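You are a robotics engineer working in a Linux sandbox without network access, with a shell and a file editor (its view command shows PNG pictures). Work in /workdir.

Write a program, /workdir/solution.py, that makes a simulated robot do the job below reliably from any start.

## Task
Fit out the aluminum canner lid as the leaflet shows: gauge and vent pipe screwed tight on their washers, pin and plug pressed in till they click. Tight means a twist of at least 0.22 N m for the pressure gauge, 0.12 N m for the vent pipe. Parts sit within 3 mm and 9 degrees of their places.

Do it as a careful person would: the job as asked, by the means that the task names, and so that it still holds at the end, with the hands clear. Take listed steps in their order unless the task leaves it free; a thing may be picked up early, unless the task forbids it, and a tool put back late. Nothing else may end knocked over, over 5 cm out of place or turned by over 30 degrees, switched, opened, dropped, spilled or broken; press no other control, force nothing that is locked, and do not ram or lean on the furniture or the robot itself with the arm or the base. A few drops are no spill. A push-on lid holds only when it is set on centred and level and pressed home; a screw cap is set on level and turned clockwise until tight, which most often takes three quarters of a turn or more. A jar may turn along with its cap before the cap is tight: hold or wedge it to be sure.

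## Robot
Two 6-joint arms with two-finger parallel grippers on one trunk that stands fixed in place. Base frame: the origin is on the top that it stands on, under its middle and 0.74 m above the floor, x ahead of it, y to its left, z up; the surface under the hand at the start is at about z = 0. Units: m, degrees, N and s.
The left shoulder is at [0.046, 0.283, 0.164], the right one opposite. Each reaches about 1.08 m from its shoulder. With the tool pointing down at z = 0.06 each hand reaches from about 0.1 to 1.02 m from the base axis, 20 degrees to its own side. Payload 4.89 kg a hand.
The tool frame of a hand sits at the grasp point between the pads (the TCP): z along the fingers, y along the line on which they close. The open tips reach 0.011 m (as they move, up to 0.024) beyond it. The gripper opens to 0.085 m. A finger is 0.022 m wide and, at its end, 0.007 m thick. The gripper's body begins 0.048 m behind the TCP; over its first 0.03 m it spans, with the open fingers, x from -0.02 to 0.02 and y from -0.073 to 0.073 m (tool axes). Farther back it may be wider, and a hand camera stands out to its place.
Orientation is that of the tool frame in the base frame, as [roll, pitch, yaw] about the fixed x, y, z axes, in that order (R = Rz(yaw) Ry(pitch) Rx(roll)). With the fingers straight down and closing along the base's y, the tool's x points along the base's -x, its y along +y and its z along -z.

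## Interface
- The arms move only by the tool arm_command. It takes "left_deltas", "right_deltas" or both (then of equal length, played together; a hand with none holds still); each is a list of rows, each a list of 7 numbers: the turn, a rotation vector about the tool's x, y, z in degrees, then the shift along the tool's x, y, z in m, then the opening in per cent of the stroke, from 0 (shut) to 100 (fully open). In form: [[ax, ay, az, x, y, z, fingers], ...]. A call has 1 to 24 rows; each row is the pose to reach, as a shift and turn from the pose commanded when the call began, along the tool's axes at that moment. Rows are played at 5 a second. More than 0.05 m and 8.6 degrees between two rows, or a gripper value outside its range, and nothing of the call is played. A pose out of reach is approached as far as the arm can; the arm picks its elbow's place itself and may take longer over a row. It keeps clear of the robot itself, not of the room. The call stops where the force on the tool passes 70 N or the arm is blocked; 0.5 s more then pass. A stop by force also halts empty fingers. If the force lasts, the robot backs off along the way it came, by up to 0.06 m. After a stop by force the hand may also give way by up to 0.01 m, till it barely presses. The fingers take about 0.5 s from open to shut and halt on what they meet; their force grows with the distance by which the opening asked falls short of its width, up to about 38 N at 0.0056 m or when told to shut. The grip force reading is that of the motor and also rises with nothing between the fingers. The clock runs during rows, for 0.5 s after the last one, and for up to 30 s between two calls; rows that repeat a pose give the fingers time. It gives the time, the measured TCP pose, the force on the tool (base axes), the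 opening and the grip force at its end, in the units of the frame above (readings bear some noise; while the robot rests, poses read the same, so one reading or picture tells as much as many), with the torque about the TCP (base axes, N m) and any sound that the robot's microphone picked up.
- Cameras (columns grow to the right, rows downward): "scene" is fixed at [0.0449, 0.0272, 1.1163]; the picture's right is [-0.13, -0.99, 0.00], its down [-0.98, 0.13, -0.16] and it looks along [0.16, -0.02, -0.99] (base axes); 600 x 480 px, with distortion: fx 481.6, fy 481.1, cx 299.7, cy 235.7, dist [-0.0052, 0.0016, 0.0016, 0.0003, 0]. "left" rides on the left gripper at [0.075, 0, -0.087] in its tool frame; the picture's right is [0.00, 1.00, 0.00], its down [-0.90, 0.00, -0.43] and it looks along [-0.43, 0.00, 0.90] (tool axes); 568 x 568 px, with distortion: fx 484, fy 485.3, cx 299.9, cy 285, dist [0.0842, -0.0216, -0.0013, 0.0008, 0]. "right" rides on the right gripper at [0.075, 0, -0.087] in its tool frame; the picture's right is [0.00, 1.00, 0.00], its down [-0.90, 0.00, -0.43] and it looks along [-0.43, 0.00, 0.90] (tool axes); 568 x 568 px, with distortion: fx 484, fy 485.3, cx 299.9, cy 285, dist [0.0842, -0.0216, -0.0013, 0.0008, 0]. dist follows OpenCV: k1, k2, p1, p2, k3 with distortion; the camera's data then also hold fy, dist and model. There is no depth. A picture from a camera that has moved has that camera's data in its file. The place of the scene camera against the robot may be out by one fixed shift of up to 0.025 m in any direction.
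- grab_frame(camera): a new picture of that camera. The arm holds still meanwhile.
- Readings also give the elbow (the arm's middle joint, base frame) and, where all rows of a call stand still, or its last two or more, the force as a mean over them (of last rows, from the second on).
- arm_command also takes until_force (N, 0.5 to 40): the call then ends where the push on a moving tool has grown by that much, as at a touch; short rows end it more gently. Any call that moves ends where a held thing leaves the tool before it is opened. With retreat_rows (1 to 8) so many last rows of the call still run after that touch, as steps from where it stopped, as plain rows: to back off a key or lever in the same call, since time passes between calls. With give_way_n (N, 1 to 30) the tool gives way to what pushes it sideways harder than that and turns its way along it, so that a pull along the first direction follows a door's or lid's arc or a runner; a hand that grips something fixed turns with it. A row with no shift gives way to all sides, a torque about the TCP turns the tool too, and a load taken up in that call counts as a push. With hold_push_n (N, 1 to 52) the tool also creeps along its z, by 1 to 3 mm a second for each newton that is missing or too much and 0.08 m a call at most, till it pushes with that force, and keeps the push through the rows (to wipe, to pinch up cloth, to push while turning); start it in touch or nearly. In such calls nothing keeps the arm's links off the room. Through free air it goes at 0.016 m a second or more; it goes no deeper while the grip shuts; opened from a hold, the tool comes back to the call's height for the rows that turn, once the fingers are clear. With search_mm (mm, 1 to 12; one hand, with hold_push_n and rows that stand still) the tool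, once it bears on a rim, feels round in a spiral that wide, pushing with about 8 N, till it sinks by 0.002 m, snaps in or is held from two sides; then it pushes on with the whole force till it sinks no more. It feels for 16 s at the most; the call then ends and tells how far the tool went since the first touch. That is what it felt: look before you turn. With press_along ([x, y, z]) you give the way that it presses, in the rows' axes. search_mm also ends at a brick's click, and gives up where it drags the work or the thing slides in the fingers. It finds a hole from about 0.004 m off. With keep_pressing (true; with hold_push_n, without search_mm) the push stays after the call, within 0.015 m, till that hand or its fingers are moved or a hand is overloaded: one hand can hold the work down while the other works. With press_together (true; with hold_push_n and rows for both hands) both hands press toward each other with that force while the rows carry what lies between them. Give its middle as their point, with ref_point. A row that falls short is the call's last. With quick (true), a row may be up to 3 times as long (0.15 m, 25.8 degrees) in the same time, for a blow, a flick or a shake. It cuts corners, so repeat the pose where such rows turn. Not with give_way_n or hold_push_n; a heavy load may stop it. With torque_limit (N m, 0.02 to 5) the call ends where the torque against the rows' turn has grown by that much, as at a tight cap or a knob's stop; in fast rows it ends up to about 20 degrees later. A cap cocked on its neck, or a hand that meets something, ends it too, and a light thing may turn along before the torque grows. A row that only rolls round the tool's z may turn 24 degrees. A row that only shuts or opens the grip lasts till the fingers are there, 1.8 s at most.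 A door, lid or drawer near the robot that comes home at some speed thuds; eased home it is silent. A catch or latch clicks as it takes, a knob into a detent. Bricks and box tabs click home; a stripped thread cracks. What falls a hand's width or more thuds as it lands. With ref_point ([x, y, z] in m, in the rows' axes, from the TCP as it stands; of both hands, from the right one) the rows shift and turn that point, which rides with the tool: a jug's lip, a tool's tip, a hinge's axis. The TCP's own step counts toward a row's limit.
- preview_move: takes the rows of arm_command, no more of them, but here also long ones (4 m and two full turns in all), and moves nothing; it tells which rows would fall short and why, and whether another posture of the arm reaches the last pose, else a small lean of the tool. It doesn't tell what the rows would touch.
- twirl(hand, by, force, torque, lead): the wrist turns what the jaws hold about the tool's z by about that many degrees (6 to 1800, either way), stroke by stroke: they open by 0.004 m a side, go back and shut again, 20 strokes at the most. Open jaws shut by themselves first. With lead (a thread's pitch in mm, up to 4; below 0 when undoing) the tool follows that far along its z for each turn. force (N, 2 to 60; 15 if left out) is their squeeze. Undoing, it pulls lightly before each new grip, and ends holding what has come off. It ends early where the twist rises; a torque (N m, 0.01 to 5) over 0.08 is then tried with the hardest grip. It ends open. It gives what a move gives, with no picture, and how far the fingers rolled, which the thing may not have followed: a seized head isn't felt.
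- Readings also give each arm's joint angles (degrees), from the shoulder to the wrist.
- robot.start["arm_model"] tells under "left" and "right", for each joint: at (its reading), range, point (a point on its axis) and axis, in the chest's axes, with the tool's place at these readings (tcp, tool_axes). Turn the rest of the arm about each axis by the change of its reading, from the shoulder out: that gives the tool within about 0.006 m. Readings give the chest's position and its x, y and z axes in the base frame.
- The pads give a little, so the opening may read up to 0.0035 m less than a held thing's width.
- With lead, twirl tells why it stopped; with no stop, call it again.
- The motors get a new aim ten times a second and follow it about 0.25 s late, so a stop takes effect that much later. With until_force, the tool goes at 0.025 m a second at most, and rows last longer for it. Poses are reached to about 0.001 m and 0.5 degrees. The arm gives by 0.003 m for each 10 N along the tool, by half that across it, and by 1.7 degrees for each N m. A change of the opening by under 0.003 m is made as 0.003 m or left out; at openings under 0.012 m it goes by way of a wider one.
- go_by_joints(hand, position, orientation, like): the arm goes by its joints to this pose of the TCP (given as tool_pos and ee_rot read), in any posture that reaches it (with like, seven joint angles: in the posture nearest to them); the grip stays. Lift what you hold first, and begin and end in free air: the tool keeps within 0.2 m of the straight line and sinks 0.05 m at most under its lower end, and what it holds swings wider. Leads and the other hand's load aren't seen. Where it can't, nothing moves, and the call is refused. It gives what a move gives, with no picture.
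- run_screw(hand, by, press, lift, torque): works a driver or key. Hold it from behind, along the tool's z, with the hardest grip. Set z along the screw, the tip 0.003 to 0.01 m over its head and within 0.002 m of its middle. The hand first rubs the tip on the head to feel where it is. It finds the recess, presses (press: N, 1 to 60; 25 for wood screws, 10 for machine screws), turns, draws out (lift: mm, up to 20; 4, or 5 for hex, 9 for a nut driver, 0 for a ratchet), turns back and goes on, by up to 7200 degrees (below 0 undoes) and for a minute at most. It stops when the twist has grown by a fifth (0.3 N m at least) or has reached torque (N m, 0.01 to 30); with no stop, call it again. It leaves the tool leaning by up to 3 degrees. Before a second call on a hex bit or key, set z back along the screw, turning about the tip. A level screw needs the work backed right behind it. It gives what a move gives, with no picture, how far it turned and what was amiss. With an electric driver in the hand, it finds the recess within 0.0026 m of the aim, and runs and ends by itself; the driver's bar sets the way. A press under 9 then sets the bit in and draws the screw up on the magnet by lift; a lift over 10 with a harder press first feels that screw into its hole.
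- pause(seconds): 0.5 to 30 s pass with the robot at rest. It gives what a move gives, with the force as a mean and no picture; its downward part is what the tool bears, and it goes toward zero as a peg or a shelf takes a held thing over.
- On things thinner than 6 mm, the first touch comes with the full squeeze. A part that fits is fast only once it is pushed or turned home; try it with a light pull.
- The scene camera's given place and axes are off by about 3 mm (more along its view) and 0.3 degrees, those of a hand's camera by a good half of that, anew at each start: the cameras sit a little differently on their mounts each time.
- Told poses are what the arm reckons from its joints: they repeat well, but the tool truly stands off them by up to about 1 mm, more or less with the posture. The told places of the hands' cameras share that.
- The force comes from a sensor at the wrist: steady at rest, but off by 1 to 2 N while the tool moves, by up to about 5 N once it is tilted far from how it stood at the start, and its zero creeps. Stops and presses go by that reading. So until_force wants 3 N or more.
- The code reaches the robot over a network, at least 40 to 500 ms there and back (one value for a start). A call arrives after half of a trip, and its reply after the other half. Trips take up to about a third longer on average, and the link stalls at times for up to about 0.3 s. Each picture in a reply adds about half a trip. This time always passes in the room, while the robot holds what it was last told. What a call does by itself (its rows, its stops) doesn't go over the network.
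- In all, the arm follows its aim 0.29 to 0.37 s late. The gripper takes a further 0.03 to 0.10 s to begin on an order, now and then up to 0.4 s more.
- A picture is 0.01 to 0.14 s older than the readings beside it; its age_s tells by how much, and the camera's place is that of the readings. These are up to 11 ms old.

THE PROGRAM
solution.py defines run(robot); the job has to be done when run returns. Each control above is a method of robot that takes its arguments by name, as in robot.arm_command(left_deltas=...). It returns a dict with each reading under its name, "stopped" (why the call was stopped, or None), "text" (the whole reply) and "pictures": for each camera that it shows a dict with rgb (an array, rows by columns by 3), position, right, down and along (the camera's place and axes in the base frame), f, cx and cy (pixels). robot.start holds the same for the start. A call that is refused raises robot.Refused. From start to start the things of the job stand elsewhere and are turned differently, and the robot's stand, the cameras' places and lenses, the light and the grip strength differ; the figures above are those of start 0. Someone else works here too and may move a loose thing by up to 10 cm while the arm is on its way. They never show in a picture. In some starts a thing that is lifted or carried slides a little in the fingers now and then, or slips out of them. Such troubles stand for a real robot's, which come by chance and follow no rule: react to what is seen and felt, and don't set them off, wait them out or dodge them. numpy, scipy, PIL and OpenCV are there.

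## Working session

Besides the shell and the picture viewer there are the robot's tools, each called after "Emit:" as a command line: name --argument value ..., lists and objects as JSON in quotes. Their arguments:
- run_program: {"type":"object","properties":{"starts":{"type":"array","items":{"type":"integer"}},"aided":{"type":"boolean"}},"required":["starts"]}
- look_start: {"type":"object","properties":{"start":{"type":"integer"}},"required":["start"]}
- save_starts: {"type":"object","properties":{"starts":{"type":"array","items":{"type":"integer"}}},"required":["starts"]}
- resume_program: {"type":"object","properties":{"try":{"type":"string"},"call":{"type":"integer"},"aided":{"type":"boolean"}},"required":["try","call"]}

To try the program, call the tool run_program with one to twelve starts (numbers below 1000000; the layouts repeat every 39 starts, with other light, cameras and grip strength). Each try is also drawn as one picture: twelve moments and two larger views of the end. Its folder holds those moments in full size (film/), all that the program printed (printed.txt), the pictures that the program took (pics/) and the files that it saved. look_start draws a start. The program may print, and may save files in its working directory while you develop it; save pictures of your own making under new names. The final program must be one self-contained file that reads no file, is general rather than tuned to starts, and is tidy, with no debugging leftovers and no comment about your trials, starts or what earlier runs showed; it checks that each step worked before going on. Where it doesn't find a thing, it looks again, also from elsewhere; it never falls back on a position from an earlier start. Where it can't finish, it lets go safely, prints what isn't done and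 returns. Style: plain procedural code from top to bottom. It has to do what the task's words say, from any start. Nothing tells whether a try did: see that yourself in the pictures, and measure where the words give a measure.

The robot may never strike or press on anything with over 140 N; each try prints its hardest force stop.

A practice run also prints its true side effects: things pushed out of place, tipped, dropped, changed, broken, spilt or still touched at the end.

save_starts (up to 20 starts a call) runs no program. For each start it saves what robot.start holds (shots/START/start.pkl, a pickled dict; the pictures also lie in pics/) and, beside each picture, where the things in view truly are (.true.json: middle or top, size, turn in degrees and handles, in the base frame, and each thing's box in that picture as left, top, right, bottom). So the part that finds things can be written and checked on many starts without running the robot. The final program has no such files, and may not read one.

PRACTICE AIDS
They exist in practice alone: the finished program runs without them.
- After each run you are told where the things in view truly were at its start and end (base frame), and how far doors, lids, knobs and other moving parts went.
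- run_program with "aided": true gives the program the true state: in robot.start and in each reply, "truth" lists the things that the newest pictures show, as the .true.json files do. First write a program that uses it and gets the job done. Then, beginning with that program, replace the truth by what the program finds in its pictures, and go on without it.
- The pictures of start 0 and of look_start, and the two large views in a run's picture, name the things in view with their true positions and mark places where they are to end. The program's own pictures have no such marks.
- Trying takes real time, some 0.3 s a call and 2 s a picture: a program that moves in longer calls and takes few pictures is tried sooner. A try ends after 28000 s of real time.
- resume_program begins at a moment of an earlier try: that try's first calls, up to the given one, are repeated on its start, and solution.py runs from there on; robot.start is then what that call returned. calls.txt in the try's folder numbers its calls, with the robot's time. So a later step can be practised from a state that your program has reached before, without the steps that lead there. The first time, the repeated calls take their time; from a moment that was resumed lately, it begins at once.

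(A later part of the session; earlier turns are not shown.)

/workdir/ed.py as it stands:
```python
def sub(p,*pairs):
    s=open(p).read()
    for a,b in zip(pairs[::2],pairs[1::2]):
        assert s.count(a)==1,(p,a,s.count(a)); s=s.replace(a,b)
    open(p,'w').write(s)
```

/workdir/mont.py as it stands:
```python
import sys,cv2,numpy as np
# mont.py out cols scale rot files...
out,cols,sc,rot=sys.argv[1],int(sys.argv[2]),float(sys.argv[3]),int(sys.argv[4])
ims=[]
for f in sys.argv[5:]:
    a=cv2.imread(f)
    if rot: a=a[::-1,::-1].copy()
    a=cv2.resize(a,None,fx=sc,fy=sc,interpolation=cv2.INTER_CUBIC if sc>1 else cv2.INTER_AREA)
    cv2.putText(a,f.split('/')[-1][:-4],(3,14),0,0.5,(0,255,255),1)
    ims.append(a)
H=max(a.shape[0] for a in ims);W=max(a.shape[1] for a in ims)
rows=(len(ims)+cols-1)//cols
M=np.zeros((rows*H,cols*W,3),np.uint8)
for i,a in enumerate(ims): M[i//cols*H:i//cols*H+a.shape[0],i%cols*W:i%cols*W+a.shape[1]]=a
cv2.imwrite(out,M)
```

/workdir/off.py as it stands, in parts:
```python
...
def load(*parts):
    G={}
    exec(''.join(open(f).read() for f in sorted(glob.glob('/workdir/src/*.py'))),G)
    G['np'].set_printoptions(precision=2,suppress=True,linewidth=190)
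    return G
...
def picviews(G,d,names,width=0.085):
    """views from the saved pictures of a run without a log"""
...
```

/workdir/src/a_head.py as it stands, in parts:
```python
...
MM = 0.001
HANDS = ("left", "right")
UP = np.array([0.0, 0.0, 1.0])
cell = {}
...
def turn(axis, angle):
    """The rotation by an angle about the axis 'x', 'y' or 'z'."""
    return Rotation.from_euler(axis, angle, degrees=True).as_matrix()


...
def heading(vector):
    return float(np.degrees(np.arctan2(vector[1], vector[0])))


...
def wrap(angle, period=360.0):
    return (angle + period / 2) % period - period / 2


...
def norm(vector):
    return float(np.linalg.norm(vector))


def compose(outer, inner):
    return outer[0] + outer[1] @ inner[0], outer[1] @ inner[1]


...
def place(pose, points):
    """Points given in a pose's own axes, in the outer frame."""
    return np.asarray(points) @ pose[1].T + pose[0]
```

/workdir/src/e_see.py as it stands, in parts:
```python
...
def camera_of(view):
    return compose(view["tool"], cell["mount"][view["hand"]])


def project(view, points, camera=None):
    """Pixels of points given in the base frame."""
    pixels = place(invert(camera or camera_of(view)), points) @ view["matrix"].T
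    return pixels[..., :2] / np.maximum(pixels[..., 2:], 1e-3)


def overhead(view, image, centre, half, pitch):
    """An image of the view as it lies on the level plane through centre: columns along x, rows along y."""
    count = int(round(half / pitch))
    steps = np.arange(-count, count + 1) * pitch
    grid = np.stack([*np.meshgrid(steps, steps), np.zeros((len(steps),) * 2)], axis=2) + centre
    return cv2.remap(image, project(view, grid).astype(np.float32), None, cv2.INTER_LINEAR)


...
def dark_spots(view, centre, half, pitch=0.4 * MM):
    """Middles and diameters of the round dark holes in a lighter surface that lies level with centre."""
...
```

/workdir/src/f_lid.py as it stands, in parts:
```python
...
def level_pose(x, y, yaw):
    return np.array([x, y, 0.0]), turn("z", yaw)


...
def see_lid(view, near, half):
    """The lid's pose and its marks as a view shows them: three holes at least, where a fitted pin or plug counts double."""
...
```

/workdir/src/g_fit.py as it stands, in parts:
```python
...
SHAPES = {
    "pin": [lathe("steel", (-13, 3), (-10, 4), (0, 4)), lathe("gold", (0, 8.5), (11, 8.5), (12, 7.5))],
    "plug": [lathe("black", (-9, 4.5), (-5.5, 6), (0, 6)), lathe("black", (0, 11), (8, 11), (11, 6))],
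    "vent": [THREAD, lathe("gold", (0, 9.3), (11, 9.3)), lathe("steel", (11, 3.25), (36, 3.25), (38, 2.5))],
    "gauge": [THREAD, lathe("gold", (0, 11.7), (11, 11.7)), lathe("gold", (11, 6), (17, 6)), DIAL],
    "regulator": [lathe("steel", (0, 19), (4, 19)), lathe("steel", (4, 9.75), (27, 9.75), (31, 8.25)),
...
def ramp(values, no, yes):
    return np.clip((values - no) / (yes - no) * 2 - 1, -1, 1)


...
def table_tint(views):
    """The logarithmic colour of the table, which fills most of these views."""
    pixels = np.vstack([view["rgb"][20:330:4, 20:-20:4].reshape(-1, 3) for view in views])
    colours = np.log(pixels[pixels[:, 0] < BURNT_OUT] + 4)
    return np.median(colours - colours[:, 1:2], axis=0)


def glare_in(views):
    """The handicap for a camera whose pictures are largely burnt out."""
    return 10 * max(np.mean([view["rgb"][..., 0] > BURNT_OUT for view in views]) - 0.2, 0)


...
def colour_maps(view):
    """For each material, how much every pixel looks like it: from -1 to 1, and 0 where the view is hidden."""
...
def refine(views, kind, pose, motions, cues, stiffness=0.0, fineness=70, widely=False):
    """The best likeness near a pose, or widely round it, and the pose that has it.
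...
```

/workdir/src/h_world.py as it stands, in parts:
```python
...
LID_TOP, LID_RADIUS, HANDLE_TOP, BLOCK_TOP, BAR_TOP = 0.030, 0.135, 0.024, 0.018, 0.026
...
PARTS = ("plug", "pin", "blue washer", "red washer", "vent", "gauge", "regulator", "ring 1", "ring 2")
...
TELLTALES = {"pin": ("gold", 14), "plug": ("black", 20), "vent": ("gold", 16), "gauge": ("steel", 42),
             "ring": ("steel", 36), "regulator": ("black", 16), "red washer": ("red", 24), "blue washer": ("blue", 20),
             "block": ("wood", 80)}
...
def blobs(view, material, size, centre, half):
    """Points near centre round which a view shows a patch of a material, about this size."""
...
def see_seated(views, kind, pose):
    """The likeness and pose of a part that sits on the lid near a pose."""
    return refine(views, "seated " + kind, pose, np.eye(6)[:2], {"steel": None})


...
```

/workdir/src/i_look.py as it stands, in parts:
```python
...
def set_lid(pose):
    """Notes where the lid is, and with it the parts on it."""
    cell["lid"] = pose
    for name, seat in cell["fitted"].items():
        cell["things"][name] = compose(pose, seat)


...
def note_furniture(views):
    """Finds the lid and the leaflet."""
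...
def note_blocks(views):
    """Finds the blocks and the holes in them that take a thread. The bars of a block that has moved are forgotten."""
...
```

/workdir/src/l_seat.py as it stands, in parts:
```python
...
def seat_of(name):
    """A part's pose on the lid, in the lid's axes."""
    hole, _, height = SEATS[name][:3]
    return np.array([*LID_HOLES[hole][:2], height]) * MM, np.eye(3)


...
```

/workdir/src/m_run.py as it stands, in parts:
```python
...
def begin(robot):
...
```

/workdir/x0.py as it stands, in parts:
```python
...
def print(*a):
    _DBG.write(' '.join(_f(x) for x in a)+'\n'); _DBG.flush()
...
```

View /tmp/m.png

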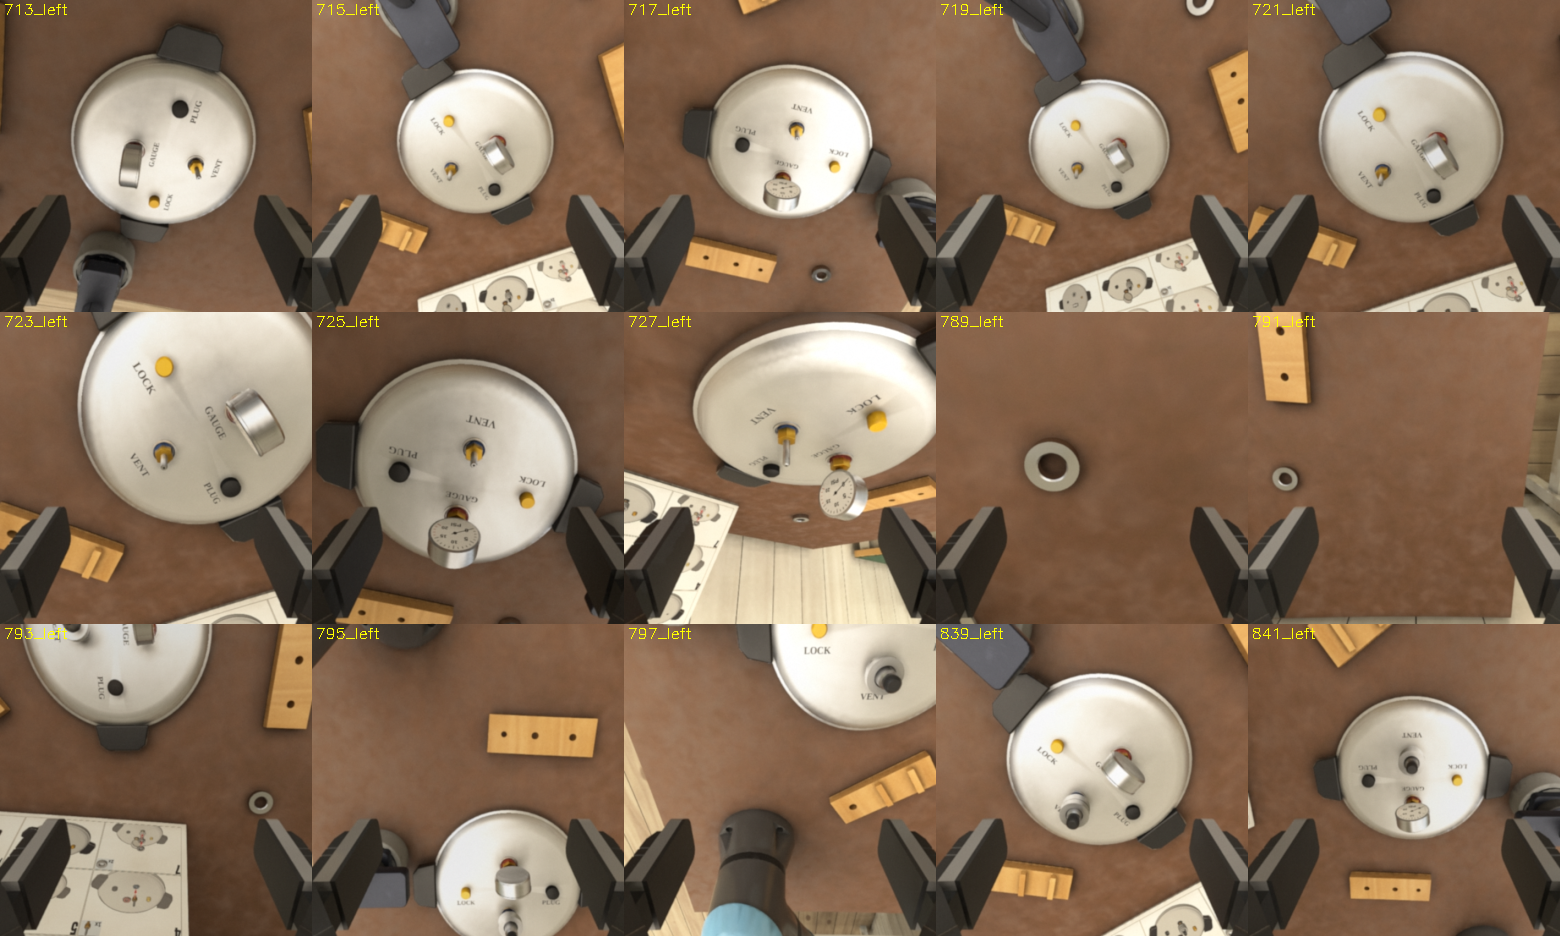

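```bash
cd /workdir && sed -n 1,30p src/g_fit.py; grep -n "def colour_maps" -B32 -A32 src/g_fit.py; cat > t76.py <<'E'
import off,pickle,glob,time
G=off.load(); globals().update({k:v for k,v in G.items() if not k.startswith('__')})
np.set_printoptions(precision=1,suppress=True)
d='runs/063_start451'
s=pickle.load(open(sorted(glob.glob('shots/*/start.pkl'))[0],'rb'))
class R: start=s
begin(R)
names=[f.split('/')[-1][:-4] for f in sorted(glob.glob(d+'/pics/*.png')) if 'scene' not in f and '000' not in f][:8]
A=off.picviews(G,d,names)
for h in HANDS: cell['tint'][h]=table_tint([v for v in A if v['hand']==h]); print(h,cell['tint'][h],glare_in([v for v in A if v['hand']==h]))
B=off.picviews(G,d,'713_left 715_left 717_left 719_left 721_left 839_left 841_left 843_left 845_left'.split())
cell['lid']=level_pose(0.229,-0.046,1.0)
cell['fitted']={n:seat_of(n) for n in PARTS[:6]}; set_lid(cell['lid'])
for v in B:
    out=[]
    for name in ('pin','plug'):
        material,size=TELLTALES[name]
        pts=blobs(v,material,size*MM,np.r_[cell['lid'][0][:2],LID_TOP+0.008],0.22)
        true=cell['things'][name][0]
        near=[p for p in pts if norm((p-true)[:2])<0.015]
        sc,po=see_seated([v],name,(np.r_[(near[0] if near else true)[:2],LID_TOP],np.eye(3)))
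        out.append((name,len(pts),len(near),round(float(sc),2),str((po[0]-true)*1e3)))
    print(v['name'],out,list(see_lid(v,cell['lid'][0],0.22)[1]))
E
python3 t76.py
```

```text
# ---------------------------------------------------------------- shapes

def lathe(material, *outline):
    """A convex round piece from (height, radius) pairs in mm: material, points and the surface normals there."""
    outline = np.array([(outline[0][0], 0), *outline, (outline[-1][0], 0)]) * MM
    spokes = np.array([direction(angle) for angle in range(0, 360, 15)])
    points, normals = [], []
    for a, b in zip(outline, outline[1:]):
        rise, spread = (b - a) / norm(b - a)
        points += [a[0] * UP + a[1] * spokes, b[0] * UP + b[1] * spokes]
        normals += [rise * spokes - spread * UP] * 2
    return material, np.vstack(points), np.vstack(normals)


def cuboid(material, xs, ys, zs):
    return material, np.array(list(itertools.product(xs, ys, zs))) * MM, None


def moved(piece, pose):
    return piece[0], place(pose, piece[1]), None if piece[2] is None else piece[2] @ pose[1].T


def annulus(material, inner, outer, height):
    return [lathe(material, (0, outer), (height, outer)), lathe("gap", (0, inner)), lathe("gap", (height, inner))]


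# Each part stands along its z, with z = 0 at the face that it is seated on.
DIAL_CENTRE = 0.043 * UP
92-
93-
94-def fill_hull(image, pixels, value):
95-    if len(pixels) > 2:
96-        cv2.fillConvexPoly(image, cv2.convexHull(np.int32(np.clip(pixels, -1e4, 1e4) * 16)), value, shift=4)
97-
98-
99-def table_tint(views):
100-    """The logarithmic colour of the table, which fills most of these views."""
101-    pixels = np.vstack([view["rgb"][20:330:4, 20:-20:4].reshape(-1, 3) for view in views])
102-    colours = np.log(pixels[pixels[:, 0] < BURNT_OUT] + 4)
103-    return np.median(colours - colours[:, 1:2], axis=0)
104-
105-
106-def glare_in(views):
107-    """The handicap for a camera whose pictures are largely burnt out."""
108-    return 10 * max(np.mean([view["rgb"][..., 0] > BURNT_OUT for view in views]) - 0.2, 0)
109-
110-
111-def hidden_in(view):
112-    """Marks the pixels that show the fingers or the picture's empty margin."""
113-    hidden = cv2.dilate(np.uint8(view["rgb"].max(axis=2) == 0), disc(5))
114-    tip, half = tip_reach(view["width"]) / MM, view["width"] / 2 / MM
115-    for side in (-1, 1):
116-        pad = cuboid(None, (-11.5, 11.5), (half, half + 8.5), (tip + 0.5, tip - 40))[1]
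117-        link = np.vstack([cuboid(None, (-8, 8), (half + 5, half + 13), (tip - 5,))[1],
118-                          cuboid(None, (-20, 20), (half + 5, half + 50), (tip - 40, -48))[1]])
119-        for points in (pad, link):
120-            fill_hull(hidden, project(view, place(view["tool"], points * [1, side, 1])), 1)
121-    return hidden
122-
123-
124:def colour_maps(view):
125-    """For each material, how much every pixel looks like it: from -1 to 1, and 0 where the view is hidden."""
126-    if "maps" not in view:
127-        rgb = cv2.GaussianBlur(view["rgb"], (0, 0), 0.8)
128-        colours, glare = np.log(rgb + 4) - cell["tint"][view["hand"]], 0.25 * (rgb > BURNT_OUT)
129-        red, blue = colours[..., 0] - colours[..., 1], colours[..., 2] - colours[..., 1]
130-        # What lies beyond the brightest value is guessed: red from blue, and the rest as a fixed step.
131-        red, light = np.clip(-2.5 * blue, red, red + glare[..., 0]), colours.mean(axis=2) + glare[..., 1]
132-        shown = np.float32(1 - hidden_in(view))
133-        table = (np.abs(red) < 0.08) & (np.abs(blue) < 0.12) & (shown > 0)
134-        light -= np.median(light[table]) if table.sum() > 500 else np.median(light) - 0.75
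135-        neutral = np.minimum(ramp(red, -0.07, -0.19), ramp(blue, -0.15, 0.0))
136-        maps = {"neutral": neutral, "steel": np.minimum(neutral, ramp(light, -0.5, -0.1)),
137-                "black": np.minimum(neutral, ramp(light, 0.3, -0.1)), "gold": ramp(blue - glare[..., 1], -0.45, -0.8),
138-                "wood": np.minimum(ramp(blue, -0.1, -0.3), ramp(blue, -0.9, -0.7)),
139-                "red": np.minimum(ramp(red, 0.2, 0.6), ramp(blue, -0.6, -0.3)),
140-                "blue": ramp(blue - red, 0.55, 0.95)}
141-        view["maps"] = {material: np.float32(values * shown) for material, values in maps.items()}
142-        view["light"], view["shown"] = np.float32(light), shown
143-    return view["maps"]
144-
145-
146-def edges_in(image, blur):
147-    """The slope of an image over one blur, and its direction as the cosine and sine of twice its angle."""
148-    smooth = cv2.GaussianBlur(np.float32(image), (0, 0), blur)
149-    slope, angle = cv2.cartToPolar(cv2.Sobel(smooth, -1, 1, 0), cv2.Sobel(smooth, -1, 0, 1))
150-    return slope[..., None] * blur / 8, np.dstack([np.cos(2 * angle), np.sin(2 * angle)])
151-
152-
153-def window(view, kind, centre, half, pitch, cues):
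154-    """The overhead maps round a point for one kind of thing.
155-
156-    A material is told by its colour, unless the cues say that it is told by its "edges" or not at all.
left [ 0.3  0.  -0.3] 0
right [ 0.3  0.  -0.3] 0
713_left [('pin', 2, 1, 0.39, '[ 2.3  0.9 -0.5]'), ('plug', 8, 1, 0.88, '[-0.4  0.1  0. ]')] []
715_left [('pin', 2, 1, 0.44, '[-4.8 -0.6 -0.5]'), ('plug', 5, 1, 0.86, '[-4.6 -3.   0. ]')] []
717_left [('pin', 2, 1, 0.25, '[ 3.8 -4.3 -0.5]'), ('plug', 8, 1, 0.87, '[ 1.  -3.6  0. ]')] []
719_left [('pin', 2, 1, 0.41, '[-4.5 -0.3 -0.5]'), ('plug', 5, 1, 0.84, '[-4.5 -3.   0. ]')] []
721_left [('pin', 2, 1, 0.53, '[-3.3 -0.1 -0.5]'), ('plug', 5, 1, 0.87, '[-3.9 -2.7  0. ]')] ['pin', 'plug']
839_left [('pin', 1, 1, 0.4, '[-4.3  0.7 -0.5]'), ('plug', 6, 1, 0.87, '[-4.3 -2.1  0. ]')] []
841_left [('pin', 1, 1, 0.26, '[ 1.5 -5.7 -0.5]'), ('plug', 7, 1, 0.85, '[ 0.6 -4.3  0. ]')] []
843_left [('pin', 1, 1, 0.38, '[-4.2  0.7 -0.5]'), ('plug', 6, 1, 0.86, '[-4.7 -2.   0. ]')] []
845_left [('pin', 1, 1, 0.22, '[ 1.5 -4.9 -0.5]'), ('plug', 7, 1, 0.84, '[ 1.  -4.5  0. ]')] []
```

```bash
cd /workdir && sed -n 30,92p src/g_fit.py; sed -n 153,247p src/g_fit.py; cat >> t76.py <<'E'
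rows=[]
for v in B:
    true=cell['things']['pin'][0]+0.012*UP
    a=overhead(v,v['rgb'],true,0.025,0.0003)[...,::-1]; g=overhead(v,colour_maps(v)['gold'],true,0.025,0.0003)
    rows.append(np.vstack([a,np.dstack([g*127+128]*3)]))
    print(v['name'],a[83-3:83+3,83-3:83+3].mean((0,1))[::-1],round(float(g.max()),2))
cv2.imwrite('/tmp/m.png',np.hstack(rows).clip(0,255).astype(np.uint8))
E
python3 t76.py | tail -9
```

```text
DIAL_CENTRE = 0.043 * UP
DIAL = moved(lathe("steel", (-11.5, 26), (-10, 27), (10, 27), (11.5, 26)), (DIAL_CENTRE, turn("x", 90)))
THREAD = lathe("gold", (-11, 4), (-10, 4.8), (0, 4.8))
SHEET = (np.array([0.0, 0.0, 0.133]), turn("y", -54))
SHAPES = {
    "pin": [lathe("steel", (-13, 3), (-10, 4), (0, 4)), lathe("gold", (0, 8.5), (11, 8.5), (12, 7.5))],
    "plug": [lathe("black", (-9, 4.5), (-5.5, 6), (0, 6)), lathe("black", (0, 11), (8, 11), (11, 6))],
    "vent": [THREAD, lathe("gold", (0, 9.3), (11, 9.3)), lathe("steel", (11, 3.25), (36, 3.25), (38, 2.5))],
    "gauge": [THREAD, lathe("gold", (0, 11.7), (11, 11.7)), lathe("gold", (11, 6), (17, 6)), DIAL],
    "regulator": [lathe("steel", (0, 19), (4, 19)), lathe("steel", (4, 9.75), (27, 9.75), (31, 8.25)),
                  lathe("black", (31, 8.25), (45, 8.25), (47, 6))],
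    "ring": annulus("steel", 10.5, 20, 10),
    "red washer": annulus("red", 5.75, 13, 3),
    "blue washer": annulus("blue", 5.75, 10, 3),
    "block": [cuboid("wood", (-85, 85), (-30, 30), (0, 18))],
    "bar": [cuboid("wood", (-5, 5), (-26, 26), (0, 8))],
    "leaflet": [moved(cuboid("neutral", (-164, -90), (-210, 210), (0,)), SHEET),
                moved(cuboid("paper", (-90, -40), (-240, 240), (0,)), SHEET)],
}
SHAPES.update({"seated " + kind: [piece for piece in pieces if piece[1][:, 2].min() > -MM]
               for kind, pieces in SHAPES.items()})
# The tilts at which a thing comes to rest, each with the headings worth trying.
ALL_ROUND, HALF_ROUND = range(0, 360, 20), range(0, 180, 15)
RESTS = {
    "pin": {90: ALL_ROUND, 180: [0]}, "plug": {0: [0], 180: [0], 90: ALL_ROUND, 54: ALL_ROUND},
    "vent": {90: ALL_ROUND, 0: [0]}, "gauge": {90: ALL_ROUND, 0: HALF_ROUND}, "regulator": {0: [0], 103: ALL_ROUND},
    "ring": {0: [0]}, "red washer": {0: [0]}, "blue washer": {0: [0]},
    "block": {0: HALF_ROUND}, "leaflet": {0: range(-30, 31, 6)},
}


@functools.lru_cache(None)
def points_of(kind):
    return np.vstack([piece[1] for piece in SHAPES[kind]])


@functools.lru_cache(None)
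def middle_of(kind):
    points = points_of(kind)
    return (points.min(axis=0) + points.max(axis=0)) / 2


@functools.lru_cache(None)
def span_of(kind):
    return np.linalg.norm(points_of(kind) - middle_of(kind), axis=1).max()


def resting(kind, spot, yaw, tilt):
    """The pose of a thing that rests on a spot, its middle straight above it. Upright on a block, it stands in a hole."""
    axes = turn("z", yaw) @ turn("x", tilt)
    position = spot - axes @ middle_of(kind)
    position[2] = spot[2] - (0 if tilt == 0 and spot[2] == BLOCK_TOP else (points_of(kind) @ axes[2]).min())
    return position, axes


# ---------------------------------------------------------------- fitting shapes to pictures

BURNT_OUT = 252


def ramp(values, no, yes):
    return np.clip((values - no) / (yes - no) * 2 - 1, -1, 1)

def window(view, kind, centre, half, pitch, cues):
    """The overhead maps round a point for one kind of thing.

    A material is told by its colour, unless the cues say that it is told by its "edges" or not at all.
    """
    materials = {piece[0] for piece in SHAPES[kind]} & set(colour_maps(view))
    maps = {material: overhead(view, view["maps"][material], centre, half, pitch)
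            for material in sorted(materials - set(cues))}
    edged = {material for material in materials if cues.get(material) == "edges"}
    if edged:
        light, shown = (overhead(view, view[key], centre, half, pitch) for key in ("light", "shown"))
        slope, bearing = edges_in(light, max(0.025 * span_of(kind) / pitch, 0.6))
        maps["edges"] = 1.15 * bearing * slope / (slope + 0.003) * shown[..., None]
    return {"eye": camera_of(view)[0], "centre": centre, "pitch": pitch, "maps": maps, "edged": edged}


def stencils(sight, kind, pose, size):
    """For each map of a window: the stencil that a thing at this pose fits best, and the weight of that map.

    A material shows inside its outline and not in a margin round it. The colour of bare steel counts only where
    it mirrors the room; elsewhere it takes the colour of what is beneath.
    """
    names, eye, plane = [name for name in sight["maps"] if name != "edges"], sight["eye"], sight["centre"]
    labels, faces, *outlines = np.zeros((len(names) + 2, size, size), np.uint8)
    eye_height = place(invert(pose), eye)[2]
    for material, points, normals in sorted(SHAPES[kind], key=lambda piece: -abs(piece[1][:, 2].mean() - eye_height)):
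        rays = place(pose, points) - eye
        on_plane = eye + rays * (plane[2] - eye[2]) / np.minimum(rays[:, 2:], -MM)
        pixels = (on_plane - plane)[:, :2] / sight["pitch"] + size // 2
        fill_hull(labels, pixels, 0 if material == "gap" else 255)
        fill_hull(faces, pixels, int(material in sight["edged"]))
        if material in names:
            fill_hull(outlines[names.index(material)], pixels, 1)
        if material in {"steel"} | sight["edged"]:
            normals = normals @ pose[1].T
            facing = -np.sum(rays * normals, axis=1)
            for end in (np.s_[:48], np.s_[-48:]):
                fill_hull(faces, pixels[end][facing[end] > 0], 3)
            pixels = pixels[(facing > 0) & (rays[:, 2] + 2 * facing * normals[:, 2] > 0.25 * rays[:, 2])]
        if material in names:
            fill_hull(labels, pixels, names.index(material) + 1)
    reach = np.ones((2 * max(2, int(0.1 * span_of(kind) / sight["pitch"])) + 1,) * 2, np.uint8)
    found = []
    for i, name in enumerate(names):
        inside, margin = np.float32(labels == i + 1), np.float32(cv2.dilate(outlines[i], reach) & (labels == 0))
        stencil = (inside / (inside.sum() + 1) - margin / (margin.sum() + 1)) / 2
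        found.append((sight["maps"][name], stencil, inside.sum() ** 0.3 + 1e-6))
    if "edges" in sight["maps"]:
        slope, bearing = edges_in(faces, 0.5)
        found.append((sight["maps"]["edges"], bearing * slope / (slope.sum() + 1), np.count_nonzero(faces) ** 0.3 + 1e-6))
    return found


def likeness(sights, kind, pose):
    """How well windows agree with a thing at a pose: 1 at best, about 0 for none."""
    total = 0.0
    for sight in sights:
        parts = stencils(sight, kind, pose, len(next(iter(sight["maps"].values()))))
        total += np.average([np.vdot(values, stencil) for values, stencil, _ in parts], weights=[part[2] for part in parts])
    return float(total / len(sights))


def refine(views, kind, pose, motions, cues, stiffness=0.0, fineness=70, widely=False):
    """The best likeness near a pose, or widely round it, and the pose that has it.

    Each motion is a row of a shift in mm and a turn about the thing's middle in degrees, in the base frame.
    """
    middle, span = place(pose, middle_of(kind)), span_of(kind)
    sights = [window(view, kind, middle, 2 * span, span / fineness, cues) for view in views]

    def stepped(x):
        motion = x @ motions
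        swing = Rotation.from_rotvec(motion[3:], degrees=True).as_matrix()
        return middle + motion[:3] * MM + swing @ (pose[0] - middle), swing @ pose[1]

    def cost(x):
        return np.sum(stiffness * x ** 2) - likeness(sights, kind, stepped(x))

    x = np.zeros(len(motions))
    if widely:
        bounds = [(-450 * span, 450 * span)] * len(x)
        x = differential_evolution(cost, bounds, strategy="randtobest1bin", maxiter=45, popsize=10,
                                   seed=0, polish=False, x0=x).x
    for reach in (span / 0.012, span / 0.04):
        simplex = x + np.vstack([0 * x, np.eye(len(x))]) * reach
        x = minimize(cost, x, method="Nelder-Mead", options={"initial_simplex": simplex, "xatol": reach / 12, "fatol": 1}).x
    return likeness(sights, kind, stepped(x)), stepped(x)


def level_motions(kind, pose):
    """The ways in which a resting thing can lie differently: along x, along y and, unless it stands round, in heading."""
    motions = np.eye(6)[[0, 1, 5]] * [1, 1, 1, 1, 1, 0.06 / span_of(kind)]
    return motions[:2] if abs(pose[1][2, 2]) > 0.99 and len(RESTS[kind].get(0, [0])) == 1 else motions


713_left [230.2 176.8  67.1] 1.0
715_left [248.4 205.1  75.1] 1.0
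717_left [253.7 212.8  93. ] 1.0
719_left [231.4 191.   70.4] 1.0
721_left [220.9 180.9  63.9] 1.0
839_left [248.2 206.9  80.7] 1.0
841_left [234.3 196.4  85.1] 1.0
843_left [227.7 190.9  73.9] 1.0
845_left [231.1 194.9  84.6] 1.0
```

View /tmp/m.png

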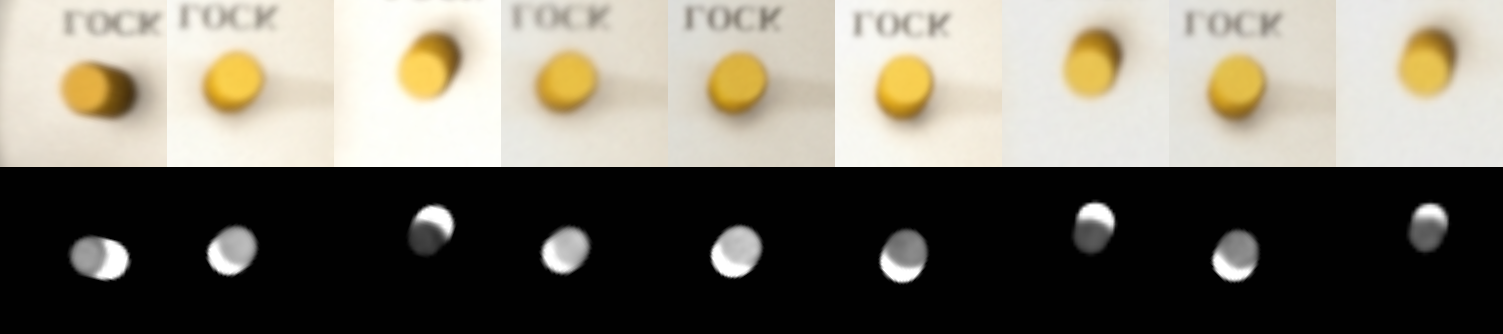

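```bash
cd /workdir && cat > t77.py <<'E'
import off,pickle,glob,time,sys,os,re
from multiprocessing import Pool
G=off.load(); globals().update({k:v for k,v in G.items() if not k.startswith('__')})
np.set_printoptions(precision=1,suppress=True)
s=pickle.load(open(sorted(glob.glob('shots/*/start.pkl'))[0],'rb'))
class R: start=s
def one(d):
    if 'fitted out' not in open(d+'/printed.txt').read(): return
    begin(R)
    names=[f.split('/')[-1][:-4] for f in sorted(glob.glob(d+'/pics/*.png'),key=lambda p:int(os.path.basename(p).split('_')[0])) if 'scene' not in f and '000' not in f]
    A=off.picviews(G,d,names[:8])
    for h in HANDS: cell['tint'][h]=table_tint([v for v in A if v['hand']==h] or A)
    cell['fitted']={n:seat_of(n) for n in PARTS}
    out=[]
    for v in off.picviews(G,d,names[-3:]):
        if camera_of(v)[0][2]<0.3 or v['width']<0.08: continue
        eye,ax=camera_of(v); c=eye+ax[:,2]*(0.03-eye[2])/ax[2,2]
        res={}
        for name in ('pin','plug'):
            material,size=TELLTALES[name]
            pts=blobs(v,material,size*MM,np.r_[c[:2],LID_TOP+0.008],0.22)
            fits=[see_seated([v],name,(np.r_[p[:2],LID_TOP],np.eye(3))) for p in pts]
            res[name]=[(sc,po[0]) for sc,po in fits]
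        pairs=[(abs(norm((a[1]-b[1])[:2])-0.148),a[0],b[0],norm((a[1]-b[1])[:2])) for a in res['pin'] for b in res['plug'] if b[0]>0.5 and norm(((a[1]+b[1])/2-c)[:2])<0.02]
        if pairs:
            p=min(pairs); others=sorted([a[0] for a in res['pin'] if a[0]!=p[1]] or [0])[-1]
            out.append((p[1],p[2],(p[3]-0.148)*1e3,others,bool(see_lid(v,c,0.22)[0])))
    return d[-3:],out
if __name__=='__main__':
    runs=[d for d in sorted(glob.glob('runs/*_start4[0-9][0-9]')) if not os.path.exists(d+'/dbg.txt')]
    with Pool(4) as p: res=[r for r in p.map(one,runs) if r]
    a=np.array([o for _,out in res for o in out],float)
    print(len(res),len(a),'found',a[:,4].sum())
    for i,n in enumerate(['pin','plug','dist','other']): print(n,np.round(np.percentile(a[:,i],[0,5,25,50,75,95,100]),2).tolist())
    print([(k,round(o[0],2)) for k,out in res for o in out if o[0]<0.65])
E
nproc; time python3 t77.py
```

```text
2multiprocessing.pool.RemoteTraceback: 
"""
Traceback (most recent call last):
  File "/workdir/t77.py", line 12, in one
    for h in HANDS: cell['tint'][h]=table_tint([v for v in A if v['hand']==h] or A)
                                    ~~~~~~~~~~^^^^^^^^^^^^^^^^^^^^^^^^^^^^^^^^^^^^^
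  File "<string>", line 667, in table_tint
ValueError: need at least one array to concatenate
"""

The above exception was the direct cause of the following exception:

Traceback (most recent call last):
  File "/workdir/t77.py", line 31, in <module>
    with Pool(4) as p: res=[r for r in p.map(one,runs) if r]
                                       ~~~~~^^^^^^^^^^
ValueError: need at least one array to concatenate

real	0m9.265s
user	0m16.545s
sys	0m1.256s
```

```bash
cd /workdir && df -h /workdir | tail -1; sed -i 's/    A=off.picviews(G,d,names\[:8\])/    if len(names)<30: return\n    A=off.picviews(G,d,names[:8])/' t77.py && time python3 t77.py
python3 - <<'E'
from ed import sub
sub('src/g_fit.py','''SHAPES.update({"seated " + kind: [piece for piece in pieces if piece[1][:, 2].min() > -MM]
               for kind, pieces in SHAPES.items()})
''','''SHAPES.update({"seated " + kind: [piece for piece in pieces if piece[1][:, 2].min() > -MM]
               for kind, pieces in SHAPES.items()})
# On the lid, the pin need not be told from wood, so there its top counts even where it shines pale.
SHAPES["seated pin"] = [("yellow", *piece[1:]) for piece in SHAPES["seated pin"]]
''')
sub('src/g_fit.py','''                "blue": ramp(blue - red, 0.55, 0.95)}''','''                "blue": ramp(blue - red, 0.55, 0.95), "yellow": ramp(blue - glare[..., 1], -0.05, -0.35)}''')
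E
time python3 t77.py
```

```text
/dev/vda        252G  4.9G   77G   6% /
22 24 found 21.0
pin [0.22, 0.28, 0.71, 0.77, 0.8, 0.82, 0.84]
plug [0.78, 0.81, 0.85, 0.87, 0.89, 0.91, 0.92]
dist [-2.23, -1.17, -0.8, 0.03, 0.43, 1.5, 1.64]
other [0.0, 0.0, 0.0, 0.0, 0.0, 0.0, 0.0]
[('439', 0.62), ('451', 0.26), ('451', 0.38), ('451', 0.22)]
22 24 found 24.0
pin [0.69, 0.72, 0.84, 0.86, 0.88, 0.89, 0.89]
plug [0.78, 0.81, 0.85, 0.87, 0.89, 0.91, 0.92]
dist [-1.9, -0.92, -0.64, -0.23, 0.45, 1.16, 1.68]
other [0.0, 0.0, 0.0, 0.0, 0.0, 0.0, 0.0]
[]
real	0m9.651s
user	0m17.404s
sys	0m1.051s

real	0m9.762s
user	0m17.456s
sys	0m1.265s
```

```bash
cd /workdir && cat > t78.py <<'E'
import off,pickle,glob,time,sys,os,re
from multiprocessing import Pool
G=off.load(); globals().update({k:v for k,v in G.items() if not k.startswith('__')})
np.set_printoptions(precision=1,suppress=True)
s=pickle.load(open(sorted(glob.glob('shots/*/start.pkl'))[0],'rb'))
class R: start=s
def one(d):
    begin(R)
    names=[f.split('/')[-1][:-4] for f in sorted(glob.glob(d+'/pics/*.png'),key=lambda p:int(os.path.basename(p).split('_')[0])) if 'scene' not in f and '000' not in f]
    A=off.picviews(G,d,names[:8])
    for h in HANDS: cell['tint'][h]=table_tint([v for v in A if v['hand']==h] or A)
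    cell['fitted']={n:seat_of(n) for n in PARTS}
    out=[]
    for v in off.picviews(G,d,names[-2:]):
        eye,ax=camera_of(v); c=eye+ax[:,2]*(0.03-eye[2])/ax[2,2]
        lid,_=see_lid(v,c,0.22)
        if not lid: continue
        seat=compose(lid,seat_of('gauge'))
        fits=[refine([v],'seated gauge',(seat[0],seat[1]@turn('z',y)),np.eye(6)[[0,1,5]],{'steel':'edges'}) for y in (-12,-4,4,12)]
        sc,po=max(fits,key=lambda e:e[0])
        out.append((round(sc,2),round(wrap(heading(po[1][:,0])-heading(lid[1][:,0])),1)))
        c=place(lid,[0,0.042,0.076]); a=overhead(v,v['rgb'],c,0.06,0.0003)
        M=cv2.getRotationMatrix2D((200,200),heading(lid[1][:,0]),1); a=cv2.warpAffine(a,M,(401,401))[::-1,:,::-1]
    return d[-3:],out,a
if __name__=='__main__':
    with Pool(2) as p: res=p.map(one,sys.argv[1:])
    for k,o,_ in res: print(k,o)
E
python3 t78.py runs/063_start4*
```

```text
448 [(0.75, -5.9), (0.76, -6.6)]
449 [(0.69, 5.5), (0.76, 4.6)]
450 [(0.73, 4.1), (0.71, 6.3)]
451 [(0.59, 3.0), (0.58, 0.1)]
452 [(0.62, 2.1), (0.89, 5.1)]
453 [(0.73, 1.0), (0.71, 4.7)]
454 [(0.72, 0.8), (0.72, 0.1)]
455 [(0.6, 5.1), (0.64, 4.3)]
456 [(0.63, 3.9), (0.94, 5.2)]
457 [(0.61, 4.9), (0.93, 5.6)]
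458 [(0.73, 4.0), (0.78, 5.8)]
459 [(0.74, 4.1), (0.75, 1.8)]
```

```bash
cd /workdir && head -c 600 runs/063_start450/calls.txt; grep -c . runs/063_start450/calls.txt; ls runs/063_start450/pics/*.png | xargs -n1 basename | tr '\n' ' '
```

```text
1 1.2 s arm_command
2 2.9 s arm_command
3 8.6 s arm_command
4 11.7 s arm_command
5 15.0 s arm_command
6 15.3 s grab_frame
7 19.0 s arm_command
8 19.3 s grab_frame
9 23.6 s arm_command
10 23.8 s grab_frame
11 27.1 s arm_command
12 27.4 s grab_frame
13 33.7 s arm_command
14 39.4 s arm_command
15 42.1 s arm_command
16 47.8 s arm_command
17 49.9 s arm_command
18 50.2 s grab_frame
19 53.9 s arm_command
20 54.2 s grab_frame
21 58.5 s arm_command
22 58.7 s grab_frame
23 62.0 s arm_command
24 62.3 s grab_frame
25 70.7 s arm_command
26 73.0 s arm_command
27 73.3 s grab_frame
28 77.6 s arm_command
29 77596
000_left.png 000_right.png 000_scene.png 008_left.png 010_left.png 013_left.png 015_left.png 024_right.png 027_right.png 029_right.png 032_right.png 036_right.png 039_right.png 041_right.png 044_right.png 046_right.png 049_right.png 051_right.png 054_right.png 063_left.png 065_left.png 068_left.png 070_left.png 072_left.png 075_left.png 078_left.png 080_left.png 083_left.png 085_left.png 088_left.png 095_left.png 115_left.png 118_left.png 125_right.png 133_right.png 153_right.png 156_right.png 158_right.png 169_right.png 171_right.png 173_right.png 176_right.png 178_right.png 180_right.png 182_right.png 184_right.png 187_right.png 194_left.png 196_left.png 198_left.png 200_left.png 203_left.png 205_left.png 207_left.png 217_left.png 223_left.png 225_left.png 232_right.png 235_right.png 244_right.png 251_right.png 253_right.png 255_right.png 262_left.png 269_left.png 279_left.png 281_left.png 283_left.png 293_left.png 340_left.png 342_left.png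 348_right.png 355_right.png 363_right.png 365_right.png 367_right.png 369_right.png 376_left.png 378_left.png 380_left.png 382_left.png 384_left.png 387_left.png 393_right.png 400_right.png 403_right.png 434_right.png 437_right.png 439_right.png 445_left.png 451_left.png 580_right.png 582_right.png 584_right.png 590_right.png 602_right.png 604_right.png 610_left.png 616_left.png 627_left.png 629_left.png 631_left.png 638_left.png 647_left.png 649_left.png 
```

```bash
cd /workdir && P=runs/063_start450/pics; python3 mont.py /tmp/m.png 4 0.6 0 $P/340_left.png $P/342_left.png $P/348_right.png $P/355_right.png $P/367_right.png $P/369_right.png $P/400_right.png $P/403_right.png
```

```text
(no output)
```

View /tmp/m.png

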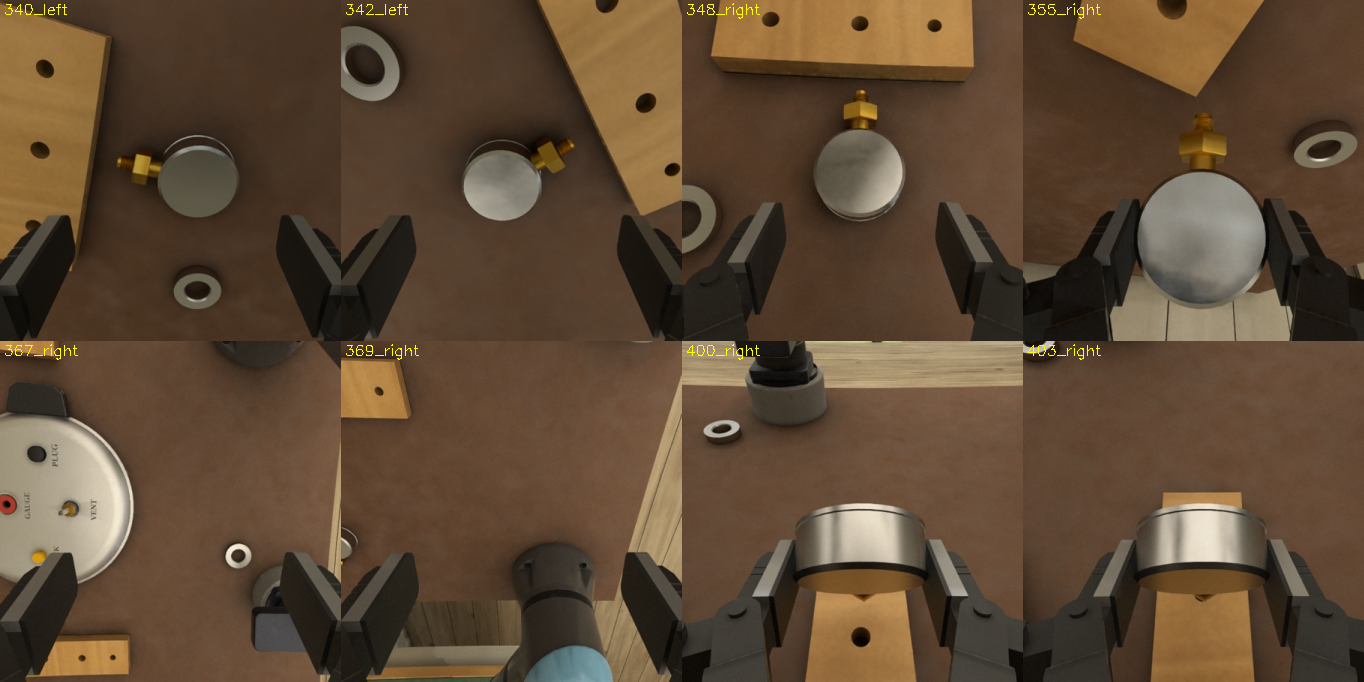

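```bash
cd /workdir && cat > t79.py <<'E'
import off,pickle,glob,time,sys,os,re
G=off.load(); globals().update({k:v for k,v in G.items() if not k.startswith('__')})
np.set_printoptions(precision=1,suppress=True)
s=pickle.load(open(sorted(glob.glob('shots/*/start.pkl'))[0],'rb'))
class R: start=s
d='runs/063_start450'; begin(R)
A=off.picviews(G,d,'008_left 010_left 013_left 015_left 024_right 027_right 029_right 032_right'.split())
for h in HANDS: cell['tint'][h]=table_tint([v for v in A if v['hand']==h] or A)
note_furniture(A)
for nm in ('008_left 010_left 013_left 015_left 024_right 027_right 029_right 032_right','169_right 171_right 173_right 176_right 178_right 180_right 182_right 184_right 187_right 194_left 196_left 198_left 200_left 203_left 205_left 207_left','363_right 365_right 367_right 369_right 376_left 378_left 380_left 382_left'):
    V=off.picviews(G,d,nm.split()); note_blocks(V)
    print([(b,cell['things'][b][0]*1e3,round(heading(cell['things'][b][1][:,0]))) for b in ('block 1','block 2') if b in cell['things']],[place(cell['things'][b],p)*1e3 for b,p in cell['holes']])
for v in off.picviews(G,d,'269_left 279_left 340_left 342_left 348_right 355_right 400_right'.split()):
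    print(v['name'],[(p*1e3,round(z*1e3,1)) for p,z in dark_spots(v,np.array([0.34,0.1,0.018]),0.12)])
v=off.picviews(G,d,['355_right'])[0]
print(project(v,np.array([[0.34,y,0.018] for y in (0.05,0.1,0.15)])))
E
python3 t79.py
```

```text
[('block 1', array([340.7,  98.3,   0. ]), 0), ('block 2', array([ 418.3, -393.3,    0. ]), -5)] [array([329.2,  98.9,  18. ]), array([388.6,  98.9,  18. ])]
[('block 1', array([ 418.1, -393.3,    0. ]), -5), ('block 2', array([341.1,  97.9,   0. ]), 0)] [array([ 400.3, -391.8,   18. ]), array([ 407.3, -387.7,   18. ]), array([329.1,  98.7,  18. ]), array([388.5,  98.6,  18. ])]
[('block 1', array([ 418.3, -393.3,    0. ]), -5), ('block 2', array([340.4,  98.2,   0. ]), 0)] [array([329.2,  98.9,  18. ]), array([388.5,  98.9,  18. ])]
269_left [(array([330.6,  98. ,  18. ]), np.float64(11.4)), (array([280.9,  97.9,  18. ]), np.float64(9.4))]
279_left [(array([388.5,  98.9,  18. ]), np.float64(11.3)), (array([279.3,  99. ,  18. ]), np.float64(9.4)), (array([333.2, 171.7,  18. ]), np.float64(8.4))]
340_left [(array([331.1,  98.8,  18. ]), np.float64(11.4)), (array([281.4,  98.9,  18. ]), np.float64(9.4)), (array([334.7, 171.4,  18. ]), np.float64(8.2))]
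342_left [(array([331.9, 102.9,  18. ]), np.float64(11.4)), (array([282.4, 103. ,  18. ]), np.float64(9.4)), (array([259.2, 142.6,  18. ]), np.float64(9.2)), (array([321.8, 174.6,  18. ]), np.float64(6.9))]
348_right [(array([330.9,  98.9,  18. ]), np.float64(11.4)), (array([390.8,  99. ,  18. ]), np.float64(11.3)), (array([281.1,  98.7,  18. ]), np.float64(9.5)), (array([319.6, 170.6,  18. ]), np.float64(7.1)), (array([335.5, 171.6,  18. ]), np.float64(8.5))]
355_right []
400_right [(array([328.3,  99.1,  18. ]), np.float64(11.5))]
[[  57.3 -556.2]
 [ 384.5 -250. ]
 [ 576.4  -70.4]]
```

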